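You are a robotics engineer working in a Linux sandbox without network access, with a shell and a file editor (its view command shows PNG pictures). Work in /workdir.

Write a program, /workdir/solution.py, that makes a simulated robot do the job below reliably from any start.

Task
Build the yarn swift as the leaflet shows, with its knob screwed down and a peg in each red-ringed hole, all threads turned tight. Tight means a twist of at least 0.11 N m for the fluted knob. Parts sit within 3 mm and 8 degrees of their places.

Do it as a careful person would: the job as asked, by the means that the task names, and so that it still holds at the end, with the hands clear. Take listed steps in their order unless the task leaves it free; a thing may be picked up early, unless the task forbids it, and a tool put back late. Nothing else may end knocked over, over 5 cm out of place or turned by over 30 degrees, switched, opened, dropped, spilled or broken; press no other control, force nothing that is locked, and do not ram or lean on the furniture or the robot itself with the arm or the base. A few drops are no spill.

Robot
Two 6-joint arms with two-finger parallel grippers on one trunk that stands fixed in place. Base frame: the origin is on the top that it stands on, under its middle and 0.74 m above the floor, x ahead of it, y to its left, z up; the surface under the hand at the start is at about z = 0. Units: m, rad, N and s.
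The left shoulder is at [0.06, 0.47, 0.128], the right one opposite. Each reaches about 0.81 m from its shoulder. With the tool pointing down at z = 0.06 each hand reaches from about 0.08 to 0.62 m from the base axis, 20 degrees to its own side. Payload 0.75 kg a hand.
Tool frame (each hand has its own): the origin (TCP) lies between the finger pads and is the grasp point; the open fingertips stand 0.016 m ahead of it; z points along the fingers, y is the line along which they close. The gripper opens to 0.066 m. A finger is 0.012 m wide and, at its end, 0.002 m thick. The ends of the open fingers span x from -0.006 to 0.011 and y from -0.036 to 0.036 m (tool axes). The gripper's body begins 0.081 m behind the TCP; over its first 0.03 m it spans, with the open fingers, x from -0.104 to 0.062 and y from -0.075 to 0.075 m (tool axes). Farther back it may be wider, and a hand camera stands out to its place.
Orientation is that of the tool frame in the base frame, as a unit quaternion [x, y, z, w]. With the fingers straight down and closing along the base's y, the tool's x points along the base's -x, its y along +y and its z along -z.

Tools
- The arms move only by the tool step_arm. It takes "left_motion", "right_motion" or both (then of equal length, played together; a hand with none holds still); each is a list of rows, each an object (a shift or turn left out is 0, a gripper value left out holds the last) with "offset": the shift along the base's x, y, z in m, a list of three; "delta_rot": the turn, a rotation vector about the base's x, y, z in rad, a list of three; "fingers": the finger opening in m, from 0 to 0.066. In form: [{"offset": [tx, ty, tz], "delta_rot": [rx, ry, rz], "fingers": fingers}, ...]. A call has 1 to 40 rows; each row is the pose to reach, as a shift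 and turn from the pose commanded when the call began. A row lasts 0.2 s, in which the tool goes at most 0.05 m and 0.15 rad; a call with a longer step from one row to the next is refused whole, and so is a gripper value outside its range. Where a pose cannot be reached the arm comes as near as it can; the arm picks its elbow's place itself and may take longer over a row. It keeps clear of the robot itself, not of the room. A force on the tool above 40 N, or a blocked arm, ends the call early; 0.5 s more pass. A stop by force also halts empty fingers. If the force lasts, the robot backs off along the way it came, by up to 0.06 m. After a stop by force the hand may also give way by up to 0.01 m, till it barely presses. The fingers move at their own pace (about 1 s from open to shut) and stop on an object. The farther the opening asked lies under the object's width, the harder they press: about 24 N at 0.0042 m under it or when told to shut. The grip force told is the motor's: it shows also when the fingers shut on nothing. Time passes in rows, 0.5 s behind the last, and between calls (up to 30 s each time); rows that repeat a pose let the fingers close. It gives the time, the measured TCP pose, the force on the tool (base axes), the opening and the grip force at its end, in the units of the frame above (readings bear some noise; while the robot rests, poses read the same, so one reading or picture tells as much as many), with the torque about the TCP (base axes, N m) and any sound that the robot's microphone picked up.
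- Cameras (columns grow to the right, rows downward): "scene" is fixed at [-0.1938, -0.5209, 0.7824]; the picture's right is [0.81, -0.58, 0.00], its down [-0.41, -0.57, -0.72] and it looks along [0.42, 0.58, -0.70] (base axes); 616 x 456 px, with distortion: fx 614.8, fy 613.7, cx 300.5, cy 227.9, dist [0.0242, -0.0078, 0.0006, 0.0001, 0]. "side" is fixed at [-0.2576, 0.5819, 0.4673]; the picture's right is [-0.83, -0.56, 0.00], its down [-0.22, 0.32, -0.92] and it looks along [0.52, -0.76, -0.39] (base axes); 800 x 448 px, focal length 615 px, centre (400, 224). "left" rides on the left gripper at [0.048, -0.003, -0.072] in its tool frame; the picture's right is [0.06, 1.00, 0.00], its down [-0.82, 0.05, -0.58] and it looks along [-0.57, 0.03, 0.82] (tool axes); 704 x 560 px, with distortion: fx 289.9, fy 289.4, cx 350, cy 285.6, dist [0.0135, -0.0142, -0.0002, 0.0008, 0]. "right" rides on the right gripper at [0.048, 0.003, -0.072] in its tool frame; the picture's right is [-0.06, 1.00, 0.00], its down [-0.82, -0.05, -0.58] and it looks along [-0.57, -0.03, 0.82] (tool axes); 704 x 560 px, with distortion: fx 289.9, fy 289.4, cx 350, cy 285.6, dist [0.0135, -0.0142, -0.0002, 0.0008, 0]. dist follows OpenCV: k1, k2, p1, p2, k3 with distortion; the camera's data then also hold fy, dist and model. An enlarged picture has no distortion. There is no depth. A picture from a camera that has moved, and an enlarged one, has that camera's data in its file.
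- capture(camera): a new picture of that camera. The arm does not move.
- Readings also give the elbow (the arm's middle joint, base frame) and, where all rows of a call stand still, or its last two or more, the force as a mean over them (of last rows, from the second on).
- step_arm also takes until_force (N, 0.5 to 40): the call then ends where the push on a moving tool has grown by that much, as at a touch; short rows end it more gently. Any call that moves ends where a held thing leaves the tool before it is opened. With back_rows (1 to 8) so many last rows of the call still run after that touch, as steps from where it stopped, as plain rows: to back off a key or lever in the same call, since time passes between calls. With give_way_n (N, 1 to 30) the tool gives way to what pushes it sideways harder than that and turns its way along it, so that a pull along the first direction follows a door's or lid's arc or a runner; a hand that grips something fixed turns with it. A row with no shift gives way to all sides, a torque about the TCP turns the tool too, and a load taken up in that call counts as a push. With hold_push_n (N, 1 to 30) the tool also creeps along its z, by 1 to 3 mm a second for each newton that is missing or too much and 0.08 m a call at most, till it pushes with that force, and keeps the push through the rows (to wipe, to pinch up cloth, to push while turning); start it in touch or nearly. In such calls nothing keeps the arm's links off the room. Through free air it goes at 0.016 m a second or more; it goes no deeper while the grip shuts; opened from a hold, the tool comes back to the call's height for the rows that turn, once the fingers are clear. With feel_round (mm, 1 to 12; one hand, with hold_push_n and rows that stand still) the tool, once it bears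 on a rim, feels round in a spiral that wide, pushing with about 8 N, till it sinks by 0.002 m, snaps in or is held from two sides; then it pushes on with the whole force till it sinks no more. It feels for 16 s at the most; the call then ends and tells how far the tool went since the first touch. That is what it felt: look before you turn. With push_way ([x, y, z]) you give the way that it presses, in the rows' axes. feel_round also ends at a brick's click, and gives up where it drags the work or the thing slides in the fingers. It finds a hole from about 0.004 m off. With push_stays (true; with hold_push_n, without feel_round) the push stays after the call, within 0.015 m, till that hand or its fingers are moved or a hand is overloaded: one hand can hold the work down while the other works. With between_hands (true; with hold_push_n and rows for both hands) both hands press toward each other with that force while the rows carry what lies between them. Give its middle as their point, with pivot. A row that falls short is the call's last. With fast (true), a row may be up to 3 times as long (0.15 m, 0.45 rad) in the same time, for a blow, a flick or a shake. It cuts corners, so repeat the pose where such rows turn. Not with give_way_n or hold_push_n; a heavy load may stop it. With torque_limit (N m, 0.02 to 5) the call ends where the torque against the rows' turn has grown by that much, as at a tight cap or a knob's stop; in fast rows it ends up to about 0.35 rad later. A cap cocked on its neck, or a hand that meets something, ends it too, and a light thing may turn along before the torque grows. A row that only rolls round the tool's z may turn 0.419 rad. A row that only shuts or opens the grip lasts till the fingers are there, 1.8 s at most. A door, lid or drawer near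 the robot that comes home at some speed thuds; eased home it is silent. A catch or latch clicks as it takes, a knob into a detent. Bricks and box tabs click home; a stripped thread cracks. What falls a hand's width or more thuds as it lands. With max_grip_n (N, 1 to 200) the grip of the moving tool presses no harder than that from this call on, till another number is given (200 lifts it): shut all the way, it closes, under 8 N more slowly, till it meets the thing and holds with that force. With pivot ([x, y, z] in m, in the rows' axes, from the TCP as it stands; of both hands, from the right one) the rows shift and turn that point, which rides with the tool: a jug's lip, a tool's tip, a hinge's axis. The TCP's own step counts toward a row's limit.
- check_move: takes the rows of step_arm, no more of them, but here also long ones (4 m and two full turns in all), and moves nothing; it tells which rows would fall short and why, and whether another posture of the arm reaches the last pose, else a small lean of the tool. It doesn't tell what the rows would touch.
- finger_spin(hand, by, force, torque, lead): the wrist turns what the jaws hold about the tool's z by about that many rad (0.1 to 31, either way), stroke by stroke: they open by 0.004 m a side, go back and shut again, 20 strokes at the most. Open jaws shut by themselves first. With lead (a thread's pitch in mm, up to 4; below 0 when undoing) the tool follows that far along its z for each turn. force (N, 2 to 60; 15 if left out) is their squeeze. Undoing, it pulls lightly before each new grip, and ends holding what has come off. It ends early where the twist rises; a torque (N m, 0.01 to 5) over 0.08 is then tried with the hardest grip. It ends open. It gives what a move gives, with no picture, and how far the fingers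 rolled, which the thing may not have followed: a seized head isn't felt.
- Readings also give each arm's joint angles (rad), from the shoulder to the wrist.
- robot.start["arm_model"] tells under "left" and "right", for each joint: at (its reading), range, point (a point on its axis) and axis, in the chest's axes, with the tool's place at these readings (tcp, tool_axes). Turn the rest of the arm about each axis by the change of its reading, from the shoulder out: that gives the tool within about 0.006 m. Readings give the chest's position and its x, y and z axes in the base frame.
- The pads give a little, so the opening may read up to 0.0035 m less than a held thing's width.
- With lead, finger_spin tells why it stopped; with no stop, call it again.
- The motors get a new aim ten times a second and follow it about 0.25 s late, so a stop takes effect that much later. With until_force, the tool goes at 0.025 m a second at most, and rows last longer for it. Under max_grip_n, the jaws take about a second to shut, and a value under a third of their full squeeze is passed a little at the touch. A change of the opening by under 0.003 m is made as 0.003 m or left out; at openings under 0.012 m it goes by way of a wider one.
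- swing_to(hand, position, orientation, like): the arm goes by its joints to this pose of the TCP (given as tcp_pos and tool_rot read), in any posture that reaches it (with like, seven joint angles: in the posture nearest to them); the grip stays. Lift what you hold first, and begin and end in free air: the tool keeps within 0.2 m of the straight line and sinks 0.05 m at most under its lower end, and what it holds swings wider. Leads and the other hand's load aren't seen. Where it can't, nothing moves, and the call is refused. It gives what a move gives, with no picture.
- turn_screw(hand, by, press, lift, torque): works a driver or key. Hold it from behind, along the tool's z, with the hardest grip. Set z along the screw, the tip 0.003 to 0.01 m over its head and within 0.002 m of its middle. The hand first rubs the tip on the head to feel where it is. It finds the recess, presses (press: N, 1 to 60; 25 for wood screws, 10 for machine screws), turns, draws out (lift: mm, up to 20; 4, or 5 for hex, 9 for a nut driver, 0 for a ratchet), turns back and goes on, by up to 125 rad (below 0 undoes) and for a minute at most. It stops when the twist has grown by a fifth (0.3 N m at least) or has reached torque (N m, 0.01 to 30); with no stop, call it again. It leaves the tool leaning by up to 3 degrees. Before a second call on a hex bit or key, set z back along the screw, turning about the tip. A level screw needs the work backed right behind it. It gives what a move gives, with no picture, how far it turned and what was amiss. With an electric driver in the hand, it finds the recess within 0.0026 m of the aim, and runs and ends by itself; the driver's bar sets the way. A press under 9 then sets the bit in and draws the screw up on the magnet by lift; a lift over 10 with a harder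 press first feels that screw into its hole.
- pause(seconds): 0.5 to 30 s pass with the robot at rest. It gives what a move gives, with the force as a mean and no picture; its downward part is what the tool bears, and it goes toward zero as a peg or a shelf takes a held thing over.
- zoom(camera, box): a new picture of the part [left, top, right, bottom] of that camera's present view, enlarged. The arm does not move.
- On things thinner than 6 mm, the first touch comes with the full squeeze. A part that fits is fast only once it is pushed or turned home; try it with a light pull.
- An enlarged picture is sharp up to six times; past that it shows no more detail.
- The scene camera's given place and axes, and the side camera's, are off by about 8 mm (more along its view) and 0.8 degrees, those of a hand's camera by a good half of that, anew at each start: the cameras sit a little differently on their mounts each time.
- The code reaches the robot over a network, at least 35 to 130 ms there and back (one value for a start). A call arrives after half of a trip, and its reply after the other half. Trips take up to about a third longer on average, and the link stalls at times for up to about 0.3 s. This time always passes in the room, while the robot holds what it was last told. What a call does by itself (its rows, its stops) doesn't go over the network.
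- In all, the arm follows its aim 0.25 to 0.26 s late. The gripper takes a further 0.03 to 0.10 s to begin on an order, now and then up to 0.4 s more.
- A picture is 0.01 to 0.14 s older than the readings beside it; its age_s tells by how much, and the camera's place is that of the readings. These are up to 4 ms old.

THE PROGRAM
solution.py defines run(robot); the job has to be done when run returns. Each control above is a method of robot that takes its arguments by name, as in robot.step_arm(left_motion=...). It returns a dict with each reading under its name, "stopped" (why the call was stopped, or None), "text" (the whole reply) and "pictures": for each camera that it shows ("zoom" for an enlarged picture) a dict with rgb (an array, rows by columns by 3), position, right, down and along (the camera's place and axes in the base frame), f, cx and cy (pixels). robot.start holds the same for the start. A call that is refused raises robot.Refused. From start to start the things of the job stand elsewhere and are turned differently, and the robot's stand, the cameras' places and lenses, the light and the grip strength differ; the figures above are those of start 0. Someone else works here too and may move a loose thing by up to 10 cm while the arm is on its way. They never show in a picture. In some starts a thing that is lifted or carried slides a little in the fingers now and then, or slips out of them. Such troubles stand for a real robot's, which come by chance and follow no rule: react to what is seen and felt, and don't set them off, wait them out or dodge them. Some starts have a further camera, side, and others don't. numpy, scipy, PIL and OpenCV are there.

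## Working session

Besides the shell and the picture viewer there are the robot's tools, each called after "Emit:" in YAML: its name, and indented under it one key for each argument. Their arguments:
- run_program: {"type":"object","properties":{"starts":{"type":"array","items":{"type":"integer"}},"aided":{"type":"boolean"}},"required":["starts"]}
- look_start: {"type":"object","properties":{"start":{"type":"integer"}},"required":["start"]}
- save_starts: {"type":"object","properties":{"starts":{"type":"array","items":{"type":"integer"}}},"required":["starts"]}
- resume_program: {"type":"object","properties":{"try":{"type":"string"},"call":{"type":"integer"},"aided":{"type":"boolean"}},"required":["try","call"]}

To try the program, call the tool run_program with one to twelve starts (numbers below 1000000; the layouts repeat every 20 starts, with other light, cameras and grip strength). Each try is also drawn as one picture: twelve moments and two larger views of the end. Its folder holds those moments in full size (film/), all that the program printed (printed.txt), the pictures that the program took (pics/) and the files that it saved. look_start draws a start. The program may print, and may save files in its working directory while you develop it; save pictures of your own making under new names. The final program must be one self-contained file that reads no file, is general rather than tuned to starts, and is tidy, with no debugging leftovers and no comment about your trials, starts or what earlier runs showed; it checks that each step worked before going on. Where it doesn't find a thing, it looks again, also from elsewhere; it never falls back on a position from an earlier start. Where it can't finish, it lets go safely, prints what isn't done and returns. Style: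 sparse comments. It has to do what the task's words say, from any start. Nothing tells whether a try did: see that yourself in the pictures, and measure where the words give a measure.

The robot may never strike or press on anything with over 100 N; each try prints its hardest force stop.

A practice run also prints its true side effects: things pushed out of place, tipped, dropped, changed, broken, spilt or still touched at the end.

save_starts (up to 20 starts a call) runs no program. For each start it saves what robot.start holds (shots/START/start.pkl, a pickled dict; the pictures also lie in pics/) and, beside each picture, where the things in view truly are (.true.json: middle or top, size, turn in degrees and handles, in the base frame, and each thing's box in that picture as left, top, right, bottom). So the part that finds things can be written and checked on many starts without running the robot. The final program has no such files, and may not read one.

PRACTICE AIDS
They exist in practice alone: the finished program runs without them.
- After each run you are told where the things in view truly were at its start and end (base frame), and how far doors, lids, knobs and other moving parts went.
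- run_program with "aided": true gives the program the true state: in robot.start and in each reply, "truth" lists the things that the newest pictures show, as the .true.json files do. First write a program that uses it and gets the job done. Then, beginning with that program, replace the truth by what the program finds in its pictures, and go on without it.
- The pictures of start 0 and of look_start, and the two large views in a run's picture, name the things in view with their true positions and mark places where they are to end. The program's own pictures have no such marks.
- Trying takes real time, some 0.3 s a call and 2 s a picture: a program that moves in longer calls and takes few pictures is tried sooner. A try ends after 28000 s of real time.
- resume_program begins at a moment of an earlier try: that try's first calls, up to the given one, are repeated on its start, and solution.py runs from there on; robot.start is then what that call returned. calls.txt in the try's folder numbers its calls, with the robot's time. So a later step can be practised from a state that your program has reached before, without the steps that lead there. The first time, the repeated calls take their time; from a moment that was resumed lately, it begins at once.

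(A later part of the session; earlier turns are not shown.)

```bash
cd /workdir; cat src/j_job.py
```

```text
from i_find import *

# ---------------------------------------------------------------- the job

PITCH, STROKE, KNOB_SLACK = 1.25 * MM, 2.6, 24 * MM
YAWS = np.arange(12) * 15 * DEG


class Builder(Finder):
    def __init__(self, robot):
        super().__init__(robot)
        self.drawn, self.tight, self.idle_twists = False, False, []

    def turn_cross(self, angle, hand, poses):
        bench = self.bench
        self.note('turn', angle)
        bar = min(bench.mounted, key=lambda bar: abs(apply(inv(bar.T) @ poses[0], TIP)[1]))
        self.straddle(hand, bar, inv(bar.T) @ poses[0], 44 * MM)
        hand.set_fingers(bar.width + 4 * MM)
        start = hand.aimed
        hand.follow([bench.spin(angle * s) @ start for s in np.r_[np.linspace(0, 1, len(poses)), [1] * 4]])
        bench.put(bench.brown, bench.spin(angle) @ bench.brown.T)
        hand.set_fingers(44 * MM)
        self.withdraw(hand)
        self.confirm(hand, bench.brown)

    def turn_till(self, rate, enough):
        """Turns the cross as little as it takes for rate() to fall under enough, or else to its lowest."""
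        bench, best = self.bench, (rate(), None)
        for angle in [side * k * 15 * DEG for k in range(1, 7) for side in (1, -1)] * bool(bench.mounted):
            if best[0] < enough:
                break
            with bench.supposing(bench.brown, bench.spin(angle) @ bench.brown.T):
                rating = rate() + 0.2 * enough
            if rating < best[0]:
                _, hand, poses = self.planner.turning(bench.mounted, angle)
                best = (rating, (angle, hand, poses)) if hand else best
        if best[1]:
            self.turn_cross(*best[1])

    def make_room(self):
        """Draws the base aside by its spindle, by no more than 4 cm, if the cross would not fit where it stands."""
        bench, base, planner = self.bench, self.bench.base, self.planner
        cross = lambda yaw: [bench.on_spindle(BAR_SEAT, yaw + k * math.pi / 2) for k in (0, 1)]
        room = lambda: max(planner.room(*cross(yaw)) for yaw in YAWS[:6])
        if self.drawn or room() > 10 * MM:
            return
        ways = []
        for shift in lattice((-40, -40, 0), (40, 40, 0), 10):
            with bench.supposing(base, shifted(base.T, shift)):
                rim = apply(base.T, HULLS[BASE] + EZ * 6 * MM)
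                on_felt = np.all(np.abs(apply(inv(bench.board.T), rim)[:, :2]) < BOARD_REACH + 10 * MM)
                if norm(shift) < 41 * MM and on_felt and clearance(rim, bench.obstacles(base)) > 6 * MM:
                    ways.append((min(room(), 30 * MM) - norm(shift) / 4, shift))
        gain, shift = max(ways, key=lambda way: way[0], default=(-math.inf, None))
        plan = planner.transfer(base, [(lambda: shifted(base.T, shift), 0)], 40 * MM) if gain > room() else NO_PLAN
        if plan.hand:
            hand = plan.hand
            self.note('draw', (shift / MM).round())
            self.straddle(hand, base, inv(base.T) @ plan.start @ plan.grip, plan.opening)
            hand.set_fingers(0.0)
            self.drawn, start = True, hand.pose
            gone = lambda: gap(hand.pose, start)[:3] * [1, 1, 0]
            while norm(shift - gone()) > 8 * MM and norm(gap(hand.aimed, hand.pose)[:3]) < 45 * MM:
                hand.go(shifted(hand.aimed, 0.6 * (shift - gone())), 4 * MM)
            bench.put(base, shifted(base.T, gone()))
            hand.go(hand.pose)
            hand.set_fingers(plan.opening)
            self.withdraw(hand)
            self.confirm(hand, base)

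    def fetch(self, thing, goals, mouth, upright=False):
        """Brings the part to a little over its mate, if need be by way of a handier spot."""
        planner, height = self.planner, mouth + 12 * MM
        if not thing.hand and self.bench.mounted and thing.T[2, 3] < 40 * MM:
            self.turn_till(lambda: 30 * MM / max(planner.headroom(thing, self.bench.mounted), MM), 2.0)
        if thing.is_bar and thing.lying:
            self.turn_over(thing)
        if not thing.hand:
            transfer = lambda: planner.transfer(thing, goals, height + 5 * MM, upright)
            if transfer().cost > 12:
                self.turn_till(lambda: transfer().cost, 12)
            if transfer().cost > 18:
                cost, plan, spot = planner.relay(thing, goals, height + 5 * MM, upright)
                if cost < transfer().cost:
                    self.take(thing, plan)
                    self.put_down(plan.hand, [spot])
            if transfer().cost == math.inf:
                raise Trouble(f'the {thing.name} is out of reach')
            self.take(thing, transfer())
        if planner.landing(thing.hand, thing, inv(thing.hand.grip), goals, height + 5 * MM)[0] == math.inf:
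            self.put_down(thing.hand)
            raise Trouble(f'the {thing.name} has to be taken differently')
        return thing.hand, self.carry(thing.hand, goals, height)

    def height_of(self, hand, thing, goal, doubt=7):
        """Looks how high over its place a part has come to rest, which is unsure by doubt (mm)."""
        thing.T = shifted(goal(), EZ * np.clip(thing.T[2, 3] - goal()[2, 3], 0, 0.03) / 2)
        if not self.bench.look(hand, thing, spread((0.3, 0.3, doubt), (2, 2, 2 * thing.is_bar)))[thing].found:
            thing.on, thing.lost = None, True
            raise Trouble(f'the {thing.name} is not where it was left')
        self.note('rests', thing.T[:3, 3] - goal()[:3, 3])
        return thing.T[2, 3] - goal()[2, 3]

    def leave(self, hand, goal, mate):
        """Lets the part slide home between loose fingers, shaking it if it hangs, and checks that it has."""
        thing = hand.held
        self.let_go(hand, 4 * MM)
        thing.on = mate
        for reach in (4, 4, 6, 6):
            height = self.height_of(hand, thing, goal)
            if height < 2.5 * MM:
                break
            T = hand.aimed
            hand.follow([shifted(T, T[:3, 1] * reach * MM * s) for s in (0.5, 1, 1, 0, -1, -1, -0.5, 0, 0)])
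        if thing.shape is PEG and height > thing.slack:
            self.grasp(hand, thing, thing.T)
            raise Trouble('the peg hangs in its hole')
        hand.set_fingers(thing.width + (22 if thing.shape is PEG else 12) * MM)
        self.withdraw(hand)
        if self.height_of(hand, thing, goal, 0.8 if height < 2.5 * MM else 7) > thing.slack:
            thing.on = None
            raise Trouble(f'the {thing.name} has not gone home')

    def fit_washer(self):
        base, mouth = self.bench.base, SPINDLE_TOP - HUB_TOP
        if not self.bench.washer.hand:
            self.make_room()
        hand, goal = self.fetch(self.bench.washer, [(lambda: self.bench.on_spindle(HUB_TOP), 0)], mouth)
        self.confirm(hand, base)
        self.insert(hand, goal, mouth, base, MM)
        self.leave(hand, goal, base)

    def fit_brown(self):
        """The brown bar is laid so that the pale one and the knob can still be taken and put on."""
        bench, planner, mouth = self.bench, self.planner, SPINDLE_TOP - BAR_SEAT
        goals = []
        for yaw in YAWS:
            crossed = lambda: bench.on_spindle(BAR_SEAT, yaw + math.pi / 2)
            with bench.supposing(bench.brown, bench.on_spindle(BAR_SEAT, yaw)):
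                covered = [planner.headroom(part, [bench.brown]) < 16 * MM for part in (bench.pale, bench.knob)]
                cost = 12 if covered[0] else min(planner.transfer(bench.pale, [(crossed, 0)], 40 * MM).cost, 12)
            cost += 4 * covered[1] + planner.cramping(crossed())
            goals.append((lambda yaw=yaw: bench.on_spindle(BAR_SEAT, yaw), cost))
        hand, goal = self.fetch(bench.brown, goals, mouth)
        self.confirm(hand, bench.base)
        self.insert(hand, goal, mouth, bench.base, mouth - 12 * MM)
        self.leave(hand, goal, bench.base)

    def fit_pale(self):
        bench, mouth = self.bench, SPINDLE_TOP - BAR_SEAT - BAR_HEIGHT / 2
        crossed = lambda: bench.on_spindle(BAR_SEAT, yaw_of(bench.brown.T) + math.pi / 2)
        hand, goal = self.fetch(bench.pale, [(crossed, 0)], mouth)
        self.confirm(hand, bench.base)
        self.confirm(hand, bench.brown)
        self.insert(hand, goal, mouth, bench.base, mouth - 12 * MM)
        self.leave(hand, goal, bench.brown)

    def fit_knob(self):
        bench, mouth = self.bench, SPINDLE_TOP - KNOB_SEAT
        hand, goal = self.fetch(bench.knob, [(lambda: bench.on_spindle(KNOB_SEAT), 0)], mouth, upright=True)
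        self.confirm(hand, bench.base)
        self.note('grip', (hand.grip[:2, 3] / MM).round(1), round(tilt_of(hand.grip @ pose(R=DOWN)) / DEG))
        if self.askew(hand):
            self.put_down(hand)
            raise Trouble('the knob sits askew in the fingers')
        self.enter(hand, goal, mouth, bench.base)
        if not self.askew(hand):
            self.catch_thread(hand, goal, mouth)
        self.let_go(hand, KNOB_SLACK)
        bench.knob.on = bench.base
        self.screw_down(hand)

    @staticmethod
    def askew(hand):
        return norm(hand.grip[:2, 3]) > 3.5 * MM or tilt_of(hand.grip @ pose(R=DOWN)) > 5 * DEG

    def catch_thread(self, hand, goal, mouth):
        """Gives the knob its first turn. In doubt it is turned well back, so that it lifts off without the swift."""
        try:
            self.stroke(hand, False)
            self.confirm(hand, self.bench.base)
            if self.miss(hand, goal())[2] > mouth - 1.5 * MM:
                raise Trouble('the knob has not caught the thread')
        except Trouble:
            hand.roll(-STROKE - hand.rolled, -3 * MM)
            raise

    def stroke(self, hand, near):
        """Turns the gripped knob as far as the wrist goes; tells whether it has met resistance."""
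        angle = STROKE - hand.rolled
        try:
            hand.roll(angle, PITCH * angle / (2 * math.pi), 0.07 if near else 0.13, torque_limit=0.1 if near else 0.25)
        except Trouble as stop:
            if 'torque' not in str(stop):
                raise
            return True
        if not near:
            self.idle_twists.append(hand.twist)
        return hand.twist > np.median(self.idle_twists or [0.08]) + 0.05

    def snug(self, hand):
        """Turns on by small steps until the twist, less the wrist's friction, is well over what is asked."""
        idle, firm, twist = np.median(self.idle_twists or [0.08]), 0, 0.1
        while hand.rolled < 2.9:
            hand.roll(0.025 if twist > 0.05 else 0.07)
            twist = hand.twist - idle
            firm += twist > 0.12
            self.note('twist', twist)
            if twist > 0.21 and firm > 1 or twist > 0.3 or firm > 16:
                return True
        return False

    def screw_down(self, hand=None):
        knob, seat = self.bench.knob, lambda: self.bench.on_spindle(KNOB_SEAT)
        if hand is None:
            plan = self.planner.transfer(knob, [(lambda: knob.T, 0)], 10 * MM, upright=True)
            if plan.hand is None:
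                raise Trouble('the knob is out of reach')
            hand = plan.hand
            self.straddle(hand, knob, inv(knob.T) @ plan.start @ plan.grip, knob.width + KNOB_SLACK)
        for _ in range(16):
            hand.go(shifted(hand.aimed, EZ * 5 * MM))
            hand.roll(-STROKE - hand.rolled)
            knob.T = shifted(seat(), EZ * (knob.T[2, 3] - seat()[2, 3] - 0.5 * MM))
            if not self.bench.look(hand, knob, spread((0.3, 0.3, 2), (1, 1, 0)))[knob].found:
                self.confirm(hand, knob)
            height = knob.T[2, 3] - seat()[2, 3]
            self.note('knob', height)
            upright = rot_between(hand.pose[:3, 2], -EZ) @ hand.pose[:3, :3]
            self.settle(hand, pose(seat()[:3, 3] + EZ * (height + 22 * MM), upright), np.zeros(3), 0.6 * MM)
            hand.set_fingers(0.0)
            if not hand.holds(knob):
                raise Trouble('the fingers have missed the knob')
            near = height < 4.4 * MM
            self.tight = self.stroke(hand, near) and near and self.snug(hand)
            hand.set_fingers(knob.width + KNOB_SLACK)
            if self.tight:
                return self.withdraw(hand)
        raise Trouble('the knob does not tighten')

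    def fit_peg(self):
        bench = self.bench
        pegs = [peg for peg in bench.pegs if peg.hand] or [peg for peg in bench.pegs if not peg.on]
        holes = [(bar, end) for bar in bench.mounted for end in (-RING_AT, RING_AT)
                 if not any(peg.on and norm(gap(peg.T, bench.hole(bar, end))[:2]) < 0.02 for peg in bench.pegs)]
        goals = [(lambda hole=hole: bench.hole(*hole), 0) for hole in holes]
        peg = pegs[0]
        if not peg.hand:
            costs = [[self.planner.transfer(peg, [goal], 30 * MM).cost for goal in goals] for peg in pegs]
            costs = np.minimum(costs, 20)
            order = min(permutations(range(len(pegs))), key=lambda order: costs[range(len(pegs)), order].sum())
            hardest = np.argmax([cost if cost < 20 else -1 for cost in costs[range(len(pegs)), order]])
            peg, goals = pegs[hardest], [goals[order[hardest]]]
        hand, goal = self.fetch(peg, goals, STUB)
        bar = min(holes, key=lambda hole: norm(bench.hole(*hole)[:3, 3] - goal()[:3, 3]))[0]
        self.confirm(hand, bar)
        self.insert(hand, goal, STUB, bar, 0.0)
        self.leave(hand, goal, bar)

    def remaining(self):
        """The steps still to do, in the leaflet's order, each with its words."""
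        bench = self.bench
        steps = [(bench.washer.on, self.fit_washer, 'washer on the spindle'),
                 (bench.brown.on, self.fit_brown, 'brown bar on the washer'),
                 (bench.pale.on, self.fit_pale, 'pale bar across the brown one'),
                 (bench.knob.on, self.fit_knob, 'knob on the thread'),
                 (self.tight, self.screw_down, 'knob turned tight')]
        steps += [(peg.on, self.fit_peg, 'a peg in a red-ringed hole') for peg in bench.pegs]
        return [(step, words) for done, step, words in steps if not done]

    def inspect(self):
        """Looks the finished swift over."""
        hand = self.view(self.bench.base.T[:3, 3], self.bench.hands)
        self.note('inspect')
        if hand:
            self.survey(hand)
            self.locate()
        if self.remaining():
            raise Trouble('a part has left its place')

    def recover(self):
        """After a trouble: notes what has left the fingers, and gets the hands clear."""
        reply = self.robot.pause(seconds=1.0)
        for hand in self.bench.hands:
            hand.read(reply)
            if hand.held and not hand.holds(hand.held):
                hand.held.T, hand.held.lost, hand.held.fell = hand.pose @ hand.grip, True, True
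                hand.held.hand = hand.held = None
            if hand.pose[2, 3] < 0.18 and not (hand.held and self.planner.headroom(hand.held, self.bench.mounted) < 0):
                if not hand.held:
                    hand.set_fingers(min(max(hand.width + 8 * MM, 30 * MM), OPEN))
                self.withdraw(hand)

    def start_afresh(self):
        """When a trouble comes again: empties the hands and looks everything over."""
        for hand in self.bench.hands:
            if hand.held:
                self.put_down(hand)
        self.look_over()

    def clear_away(self):
        """Puts down what is still held, and draws both hands back."""
        for hand in self.bench.hands:
            try:
                if hand.held:
                    try:
                        self.put_down(hand)
                    except Trouble:
                        self.set_down_here(hand)
                self.park(hand)
            except (Trouble, self.robot.Refused) as trouble:
                print(f'The {hand.name} hand stays where it is: {trouble}')

    def build(self):
        troubles = []
        while len(troubles) < 30 and all(troubles.count(trouble) < 5 for trouble in troubles):
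            try:
                if troubles:
                    self.recover()
                self.locate()
                if troubles[-2:-1] == troubles[-1:] != []:
                    self.start_afresh()
                    self.locate()
                while self.remaining():
                    self.remaining()[0][0]()
                self.inspect()
                break
            except (Trouble, self.robot.Refused) as trouble:
                print(f'Starting over from here: {trouble}')
                troubles.append((len(self.remaining()), str(trouble)))
        if self.surveyed:
            self.clear_away()
        for _, words in self.remaining():
            print(f'Not done: {words}')


def run(robot):
    Builder(robot).build()
```

```bash
cd /workdir; cat src/h_work.py; cat dev/rp.py; cat dev/harness.py
```

```text
from g_plan import *

# ---------------------------------------------------------------- handling one part


def squared(thing, T):
    """The part's pose in the tool's frame once the pads have closed on it."""
    across = max(T[:3, 1:3].T, key=lambda axis: abs(axis[1])) if thing.is_bar else unit(EY - T[1, 2] * T[:3, 2])
    T = pose(TIP, rot_between(across * np.sign(across[1]), EY)) @ pose(-TIP) @ T
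    return shifted(T, -EY * apply(T, EZ * thing.height / 2)[1])


class Worker:
    def __init__(self, robot):
        self.robot, self.bench = robot, Bench(robot)
        self.planner = Planner(self.bench)

    def note(self, *words):
        pass

    @staticmethod
    def parked(hand):
        return pose([0.28, 0.52 * hand.side, 0.23], DOWN)

    def travel(self, hand, T, **options):
        for other in self.bench.hands:
            if other is not hand:
                self.park(other)
        self.move(hand, T, **options)

    def move(self, hand, T, **options):
        if hand.was_stopped:
            hand.swing(hand.lead(hand.aim))
        hand.trim = np.zeros(6)
        hand.follow(self.planner.route(hand, T, options.get('fingers', 0.0)), **options)

    def is_parked(self, hand):
        return norm(hand.reading[:3, 3] - self.parked(hand)[:3, 3]) < 0.03

    def park(self, hand):
        if not self.is_parked(hand):
            self.move(hand, hand.true(hand.chain.inverse(self.parked(hand))))
            hand.swing(self.parked(hand))

    def withdraw(self, hand, distance=45 * MM):
        """Backs out along the fingers, or up with a part."""
        T = hand.aimed
        way = -T[:3, 2] if not hand.held else EZ if hand.held.lying else hand.held.T[:3, 2]
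        for d in np.arange(distance, 0, -5 * MM):
            back = shifted(T, way * d)
            if hand.solve(back) is not None:
                return hand.go(back, 10 * MM)

    def confirm(self, hand, thing):
        """Looks, and makes sure that the thing, and what the hand holds, are about where they were."""
        bench, before = self.bench, thing.T
        items = bench.look(hand, thing)
        doubts = [other for other, item in items.items()
                  if item.missing and bench.anchored and other is not bench.board or
                  other in (thing, hand.held) and not item.found and item.shown > 25]
        for doubtful in doubts:
            if not items[doubtful].found:
                items = bench.look(hand, doubtful, doubtful.play(wide=True), bench.picture)
            if not items[doubtful].found and items[doubtful].shown > 25:
                if not doubtful.hand:
                    bench.lose(doubtful)
                raise Trouble(f'the {doubtful.name} is not where it was')
        return norm(thing.T[:3, 3] - before[:3, 3])

    def settle(self, hand, T, point, tolerance):
        """Hops until the point, given in the tool's frame, rests over its place for T."""
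        goal, up = hand.solve(T), hand.solve(shifted(T, EZ * 8 * MM))
        if goal is None or up is None:
            raise Trouble('out of reach')
        up = goal + np.where(up >= goal, 1, -1) * np.maximum(np.abs(up - goal), 0.012)
        for k in range(9):
            error = np.abs(apply(hand.pose, point) - apply(T, point))
            if norm(error[:2]) < tolerance * (1 + 0.1 * k) and error[2] < 2 * MM:
                return
            if k < 8:
                hand.trim += np.clip(0.5 * (goal - hand.q), -0.004, 0.004) * (k > 0)
                rise = [hand.aim + (up - hand.aim) * s for s in (0.6, 1)]
                hand.play([hand.lead(q) for q in rise + [up + (goal - up) * s for s in (0.35, 0.65, 0.9, 1, 1)]])
        if norm(error[:2]) > 4 * MM or error[2] > 6 * MM:
            raise Trouble('the hand does not come to rest in place')

    def straddle(self, hand, thing, grip, opening):
        """Brings the open fingers down round the thing, to the tool pose grip in its frame."""
        target = lambda: thing.T @ grip
        points = apply(thing.T, np.vstack([HULLS[thing.shape], EZ * thing.height]))
        tip = apply(target(), TIP)
        over = points[np.linalg.norm((points - tip)[:, :2], axis=1) < 50 * MM, 2].max() + 10 * MM - tip[2]
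        self.travel(hand, self.planner.raised(hand, target(), target()[2, 3] + over + 25 * MM), fingers=opening)
        if self.confirm(hand, thing) > 12 * MM:
            raise Trouble(f'the {thing.name} has been moved')
        hand.go(shifted(target(), EZ * over))
        self.confirm(hand, thing)
        self.settle(hand, shifted(target(), EZ * over), TIP, MM)
        hand.go(target(), 6 * MM)
        for _ in range(3):
            high = hand.pose[2, 3] - target()[2, 3]
            if high > 0.8 * MM:
                hand.go(shifted(hand.aimed, -EZ * min(high, 3 * MM)), 2 * MM)

    def take(self, thing, plan):
        hand, turn = plan.hand, inv(thing.T) @ plan.start
        self.note('take', thing, plan)
        self.straddle(hand, thing, turn @ plan.grip, plan.opening)
        self.grasp(hand, thing, thing.T @ turn)
        self.withdraw(hand, 25 * MM)
        self.confirm(hand, thing)

    @staticmethod
    def grasp(hand, thing, T):
        hand.set_fingers(0.0)
        hand.held, hand.grip, thing.hand, thing.on = thing, squared(thing, inv(hand.pose) @ T), hand, None
        thing.T = hand.pose @ hand.grip
        if not hand.holds(thing):
            raise Trouble(f'the fingers have missed the {thing.name}')

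    def carry(self, hand, goals, height):
        """Carries the held part to this height over the handiest goal, which it returns."""
        cost, goal = self.planner.landing(hand, hand.held, inv(hand.grip), goals, height + 5 * MM)
        if cost == math.inf:
            raise Trouble(f'the {hand.held.name} cannot be put in place as it is held')
        self.travel(hand, shifted(goal(), EZ * height) @ inv(hand.grip))
        return goal

    def miss(self, hand, goal):
        return hand.held.T[:3, 3] - goal[:3, 3]

    def hover(self, hand, goal, mate):
        """Brings the held part to rest at goal(), judged by the camera."""
        for _ in range(3):
            T = goal() @ inv(hand.grip)
            if norm(gap(T, hand.aimed)) > 12 * MM:
                hand.go(T, 8 * MM)
            self.settle(hand, T, hand.grip[:3, 3], 0.55 * MM)
            self.confirm(hand, mate)
            miss = self.miss(hand, goal())
            if norm(miss[:2]) < 0.8 * MM and abs(miss[2]) < 2.5 * MM:
                return

    def sink(self, hand, goal, height):
        """Lowers the held part to this height over its place; tells how high it is then."""
        hand.go(shifted(hand.aimed, -EZ * (self.miss(hand, goal())[2] - height)), 3.5 * MM)
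        self.bench.look(hand)
        self.note('sink', self.miss(hand, goal()))
        return self.miss(hand, goal())[2]

    def enter(self, hand, goal, mouth, mate):
        """Sets the part on its mate, which it meets at the height mouth over its place, till it goes in."""
        spots = lattice((-3, -3, 0), (3, 3, 0), 0.3)
        near = lambda offsets: np.exp(-(np.linalg.norm(offsets[..., :2], axis=-1) / MM) ** 4)
        belief = (1 + (spots ** 2).sum(1) / (1.6 * MM) ** 2) ** -3
        for _ in range(20):
            aside = spots[np.argmax(near(spots[:, None] - spots) @ belief)]
            self.hover(hand, lambda: shifted(goal(), aside + EZ * (mouth + 3 * MM)), mate)
            height = self.sink(hand, goal, mouth - 3 * MM)
            if mouth - 2.2 * MM < height < mouth - 0.6 * MM:
                height = self.sink(hand, goal, height - 2.5 * MM)
            if height < mouth - 2.2 * MM:
                return
            belief *= 1 - 0.8 * near(spots - self.miss(hand, goal()))
            hand.go(shifted(hand.aimed, EZ * 7 * MM))
        raise Trouble(f'the {hand.held.name} does not go in')

    def lower(self, hand, goal, height):
        """Lowers the part in short steps, down to this height or till it stalls; tells how high it is then."""
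        now = self.miss(hand, goal())[2]
        while now > height + 1.5 * MM:
            step = min(now - height, 12 * MM if now - height > 15 * MM else 5 * MM)
            before, now = now, self.sink(hand, goal, now - step)
            if before - now < 0.4 * step:
                break
        return now

    def insert(self, hand, goal, mouth, mate, height):
        """Enters the held part and lowers it, down to this height or at least well past the mouth."""
        self.enter(hand, goal, mouth, mate)
        if self.lower(hand, goal, height) > mouth - 9 * MM and self.lower(hand, goal, height) > mouth - 5 * MM:
            raise Trouble(f'the {hand.held.name} does not go in')

    def let_go(self, hand, slack):
        thing = hand.held
        thing.T = hand.pose @ hand.grip
        hand.set_fingers(min(thing.width + slack, OPEN))
        hand.held = thing.hand = None

    def put_down(self, hand, spots=None):
        """If the fingers reach below the part, it falls the last bit."""
        thing, spots = hand.held, spots or self.planner.free_spots(hand.held)
        for fall in np.array([0, 4, 10]) * MM:
            goals = [(lambda spot=spot: shifted(spot(), EZ * fall), cost) for spot, cost in spots]
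            if self.planner.landing(hand, thing, inv(hand.grip), goals, 33 * MM)[0] < math.inf:
                break
        goal = self.carry(hand, goals, 28 * MM)
        self.bench.look(hand)
        if thing.shape is PEG and not thing.lying:
            self.enter(hand, goal, STUB, thing)
        self.lower(hand, goal, -MM)
        self.let_go(hand, 14 * MM)
        level = rot_between(thing.T[:3, 2], goal()[:3, 2]) @ thing.T[:3, :3]
        thing.T = pose([*thing.T[:2, 3], goal()[2, 3] - fall], level)
        self.withdraw(hand)

    def hand_over(self, giver, first, last):
        """The held bar, rolled by first under its hand, passes to the other one and is rolled by last under that."""
        bar, taker = giver.held, next(hand for hand in self.bench.hands if hand is not giver)
        grip = bar_grip(-38 * MM * np.sign(inv(giver.grip)[0, 3]), last)
        aloft = lambda roll, side: rolled_bar((0.27, 0.12 * side, 0.2), roll)
        rests = {giver: aloft(first, giver.side) @ inv(giver.grip), taker: aloft(last, taker.side) @ grip}
        self.travel(giver, rests[giver])
        self.move(taker, rests[taker], fingers=OPEN)
        try:
            giver.go(aloft((first + last) / 2, 0) @ inv(giver.grip), 5 * MM)
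            seen = giver.pose @ giver.grip
            for back in np.array([70, 30, 0, 0]) * MM:
                taker.go(moved(taker.aimed, gap(seen @ grip @ pose(-EZ * back), taker.pose)), 3 * MM)
                item = Item(bar.shape, seen, spread(3 + back * 100, 1 + back * 30))
                fit = Fit([taker.picture()], [item, giver.fingers(), taker.fingers()]).search(item).refine()
                self.note('sight', fit, gap(item.T, seen), gap(taker.pose, item.T @ grip))
                if not item.found:
                    raise Trouble(f'the {bar.name} does not show between the hands')
                seen = item.T
            taker.set_fingers(0.0)
            if not taker.holds(bar):
                raise Trouble(f'the fingers have missed the {bar.name}')
            giver.held, taker.held, bar.hand = None, bar, taker
            taker.grip = squared(bar, inv(taker.pose) @ seen)
        finally:
            for hand in sorted(rests, key=lambda hand: bool(hand.held)):
                if not hand.held:
                    hand.set_fingers(OPEN)
                    self.withdraw(hand)
                hand.go(rests[hand], 4 * MM)
            bar.T = bar.hand.pose @ bar.hand.grip
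        self.confirm(taker, bar)

    def turn_over(self, bar):
        """Rights a bar that has fallen on its edge or its face."""
        if not bar.hand:
            plan = self.planner.salvage(bar)
            if plan.hand is None:
                raise Trouble(f'the {bar.name} is out of reach')
            self.take(bar, plan)
        self.hand_over(bar.hand, bar.hand.side * quarters(bar.T) * 90 * DEG, 0.0)

    def set_down_here(self, hand):
        """Lowers the part where it is, till it stalls, and lets go."""
        below = flat_pose([*hand.held.T[:2, 3], 0])
        self.lower(hand, lambda: below, 0.0)
        self.let_go(hand, 14 * MM)
        self.withdraw(hand)
"""rp.py run ckcall step: replays one step from a checkpoint, printing each sink."""
import sys
from harness import *
from replay import Replay,End
def resume(run,call):
    R=Replay(os.path.abspath(run)); R.k=call; R.n=sum(len(r['pictures']) for _,_,r in R.L[1:call+1])
    return R,restore(R,f'{run}/c{call}.ck')
if __name__=='__main__':
    run,call,step=sys.argv[1],int(sys.argv[2]),sys.argv[3]
    R,B=resume(run,call); b=B.bench
    def note(s,kind,*a):
        if kind=='sink':
            h=next(h for h in b.hands if h.held); m=a[0]/MM
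            print(R.k,'miss',m,'in tool',h.pose[:3,:3].T@m*[1,1,0],'grip',h.grip[:3,3]/MM,rotvec(h.grip[:3,:3]@DOWN)/DEG,'tilt %.1f'%(tilt_of(h.held.T)/DEG),'base',b.base.T[:3,3]/MM,'yaw %.1f'%(yaw_of(b.brown.T)/DEG))
    Worker.note=note
    try: getattr(B,step)()
    except (End,Trouble) as e: print('end',e)
from util import *
from logrobot import Log
import j_job as J, traceback
from j_job import *
NAMES={'swift base':'base','thick bearing washer':'washer','brown swift arm':'brown','pale swift arm':'pale','fluted knob':'knob','green felt board':'board'}
def truth_world(b,things,only=None):
    for t in things:
        n=NAMES.get(t['name'])
        if n and (only is None or getattr(b,n) in only):
            th=getattr(b,n); c=np.array(t['centre']); yaw=t['yaw']*DEG
            if n=='board': T=flat_pose([c[0],c[1],0],wrap(yaw+90*DEG,math.pi))
            else: T=flat_pose([c[0],c[1],c[2]-th.height/2],yaw*th.is_bar)
            if th.is_bar and t['tilt']:
                R=T[:3,:3]@rot(EX*t['tilt']*DEG*np.sign(T[0,1])); T=pose(c-R[:,2]*0.008,R)
            b.put(th,T); th.lost=False
    if only is None:
        if b.board.T is None:
            c=np.array([t['centre'] for t in things if t['name']=='skein peg']); m=c.mean(0); d=c[c[:,1]>m[1]].mean(0)-m
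            b.board.T=flat_pose([m[0]+0.01,m[1],0],math.atan2(d[1],d[0])-math.pi/2); b.board.lost=False
        for p,h in zip(b.pegs,HOLDERS): p.T=b.board.T@pose(h); p.lost=False
def tr(r,*names):
    return [(t['name'].split()[-2][:4],(np.array(t['centre'])*1000).round().astype(int).tolist(),round(t['yaw']),t['tilt']) for t in r.get('truth',[]) if any(n in t['name'] for n in names)]
def aided_locate(self):
    b=self.bench; robot=self.robot
    if b.board.lost:
        for h in b.hands: h.swing(self.parked(h))
        pic=Picture(robot.capture(camera='scene')['pictures']['scene'])
        truth_world(b,robot.start['truth'])
        uv=pic.project(apply(b.board.T,[(x,y,z) for x in(-.24,.2) for y in(-.38,.38) for z in (0,.05)]))
        lo=np.clip(uv.min(0),0,[pic.width,pic.height]); hi=np.clip(uv.max(0),0,[pic.width,pic.height])
        robot.zoom(camera='scene',box=[int(v) for v in (*lo,*hi)])
        if 'side' in robot.start['pictures']: robot.capture(camera='side')
        for h in b.hands:
            for T in self.viewpoints(h): self.travel(h,T); b.look(h)
    lost=[t for t in b.things if t.lost]
    if lost:
        for h in b.hands: self.park(h)
        r=robot.capture(camera='scene'); truth_world(b,r['truth'],lost)
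        print('relocated',[t.name for t in lost],tr(r,*[t.name.split()[0] for t in lost]))
        if any(t.lost for t in lost): raise SystemExit
COUNT=[0]; LINE=[]
def flush():
    if LINE: print(' '.join(LINE)); LINE.clear()
def note(self,kind,*a):
    if kind=='take':
        flush(); t,p=a; LINE.append('%s %s c%.0f t%.0f @%d:'%(t.name.split()[0],p.hand.name[0],p.cost,tilt_of(p.grip@pose(R=DOWN))/DEG,len(self.robot.L)-1))
    elif kind=='sink': LINE.append('%.0f'%(a[0][2]/MM))
    elif kind=='rests': LINE.append('r%.0f'%(a[0][2]/MM))
    elif kind=='knob': LINE.append('k%.1f'%(a[0]/MM))
    elif kind=='twist': LINE.append('~%.0f'%(a[0]*100))
    elif kind=='seek':
        if a[1]>0.3 and (len(self.robot.L)>20 or a[1]<0.6): LINE.append('{%s %s%.2f %s}'%(a[0].name[:3],a[3].name[0] if a[3] else 'F',a[1],(a[2][:3,3]/MM).round().astype(int).tolist()))
    elif kind=='sight':
        COUNT[0]+=1; Image.fromarray(drawfit(a[0])).save('look%03d.jpg'%COUNT[0],quality=85); it=a[0].items[0]
        f=lambda g:'%s%s'%((g[:3]/MM).round().astype(int).tolist(),(g[3:]/DEG).round().astype(int).tolist())
        LINE.append('(s%.2f)'%it.support)
    elif kind=='walls': pass
    elif kind=='turn': LINE.append('TURN%.0f'%(a[0]/DEG))
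    else: LINE.append(kind+' '+' '.join(map(str,a)))
def watch():
    old=Bench.look; f=open('looks.txt','w')
    def look(self,hand,focus=None,*a,**k):
        before=hand.pose; g0=hand.grip if hand.held else None
        items=old(self,hand,focus,*a,**k); COUNT[0]+=1
        Image.fromarray(drawfit(self.fit)).save('look%03d.jpg'%COUNT[0],quality=85)
        g=gap(hand.pose,before)
        if g0 is not None and hand.held:
            s=gap(hand.grip,g0)
            if norm(s[:3])>2.5*MM or norm(s[3:5])>4*DEG: LINE.append('<slid %s %s L%d>'%((s[:3]/MM).round().astype(int).tolist(),(s[3:]/DEG).round().astype(int).tolist(),COUNT[0]))
        print('look%d @%d %s d=%.1fmm %.1fdeg'%(COUNT[0],len(self.robot.L)-1,hand.name[0],norm(g[:3])*1e3,norm(g[3:])/DEG),' '.join('%s%s:%.2f/%d'%('*'*(t is focus)+'^'*bool(t.hand),t.name[:3],i.support,i.shown) for t,i in items.items() if i.shown>15 or t.hand or t is focus),file=f,flush=True)
        return items
    Bench.look=look; Worker.note=note
    J.print=lambda *a: LINE.append('!['+' '.join(map(str,a)).replace('Starting over from here: ','').replace('the held thing left the tool; the commanded pose is now the measured one','SLIP')[:110]+' L%d]'%COUNT[0])
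class P(pickle.Pickler):
    def persistent_id(s,o):
        if isinstance(o,Log): return 'robot'
        if isinstance(o,Shape):
            for n,v in vars(J).items():
                if v is o: return n
def checkpoint(B,name):
    keep=B.bench.fit,B.bench.picture; B.bench.fit=B.bench.picture=None
    with open(name+'.ck','wb') as f: P(f).dump(B)
    B.bench.fit,B.bench.picture=keep
def restore(robot,fn):
    class U(pickle.Unpickler):
        def persistent_load(s,n): return robot if n=='robot' else getattr(J,n)
    return U(open(fn,'rb')).load()
def checkpoints():
    for n in 'fit_washer fit_brown fit_pale fit_knob fit_peg recover'.split():
        def wrap_(f):
            def g(self,*a):
                checkpoint(self,'c%d'%(len(self.robot.L)-1)); return f(self,*a)
            return g
        setattr(Builder,n,wrap_(getattr(Builder,n)))
def drop(name,share,nth=0):
    old=Hand.follow; seen=[]
    def follow(h,poses,**o):
        if h.held and h.held.name.startswith(name) and len(poses)>9 and norm(gap(poses[0],poses[-1])[:2])>0.04:
            seen.append(1)
            if len(seen)==nth+1:
                old(h,poses[:max(1,int(len(poses)*share))],**o); LINE.append('DROP z%.0f'%((h.pose@h.grip)[2,3]/MM))
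                h.set_fingers(h.width+8*MM); h.set_fingers(0.); raise Trouble('slipped')
        old(h,poses,**o)
    Hand.follow=follow
def mislead(name,d):
    old=Worker.take; seen=[]
    def take(s,t,plan):
        if t.name.startswith(name) and not seen:
            seen.append(1); t.T=shifted(t.T,d); plan=plan._replace(start=shifted(plan.start,d)); LINE.append('MISLED')
        old(s,t,plan)
    Worker.take=take
def main(robot,aided=False,ck=None,only=None):
    robot=Log(robot); watch(); checkpoints()
    if aided: Finder.locate=aided_locate
    try:
        B=restore(robot,ck) if ck else Builder(robot)
        if ck and not only and any(h.held and not h.holds(h.held) or h.held and h.width<0.002 for h in B.bench.hands) or ck and any(t.lost for t in B.bench.things): B.recover()
        if only: only(B)
        else: B.build()
    except SystemExit: pass
    finally: flush(); robot.save()
    print('left:',len(B.remaining()),'calls',len(robot.L))
np.set_printoptions(precision=1,suppress=True,linewidth=200)
def inject():
    import fcntl
    with open('/tmp/inject.txt','r+') as f:
        fcntl.flock(f,fcntl.LOCK_EX); lines=f.read().split('\n'); f.seek(0); f.write('\n'.join(lines[1:])); f.truncate()
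    print('inject:',lines[0]); exec(lines[0])
def tumble(name,k,stop=True):
    old=Builder.fetch; seen=[]
    def fetch(s,t,*a,**kw):
        if t.name.startswith(name) and not seen:
            seen.append(1); t.fell=True; home=t.T
            s.take(t,s.planner.transfer(t,[(lambda:home,0)],0.03))
            L=-t.hand.side*k*90*DEG
            s.hand_over(t.hand,0,L)
            att=rolled_bar(EZ*(13 if k==1 else 8)*MM,L)
            spots=[(lambda f=f,z=z: f()@flat_pose((0,0,0),z)@att,c) for f,c in s.planner.free_spots(t)[::3] for z in (0,math.pi)]
            s.put_down(t.hand,spots); t.lost=True
            raise Trouble('tumbled')
        return old(s,t,*a,**kw)
    Builder.fetch=fetch
    if stop:
        n='fit_'+name; f=getattr(Builder,n)
        def g(s): f(s); raise SystemExit
        setattr(Builder,n,g)
```

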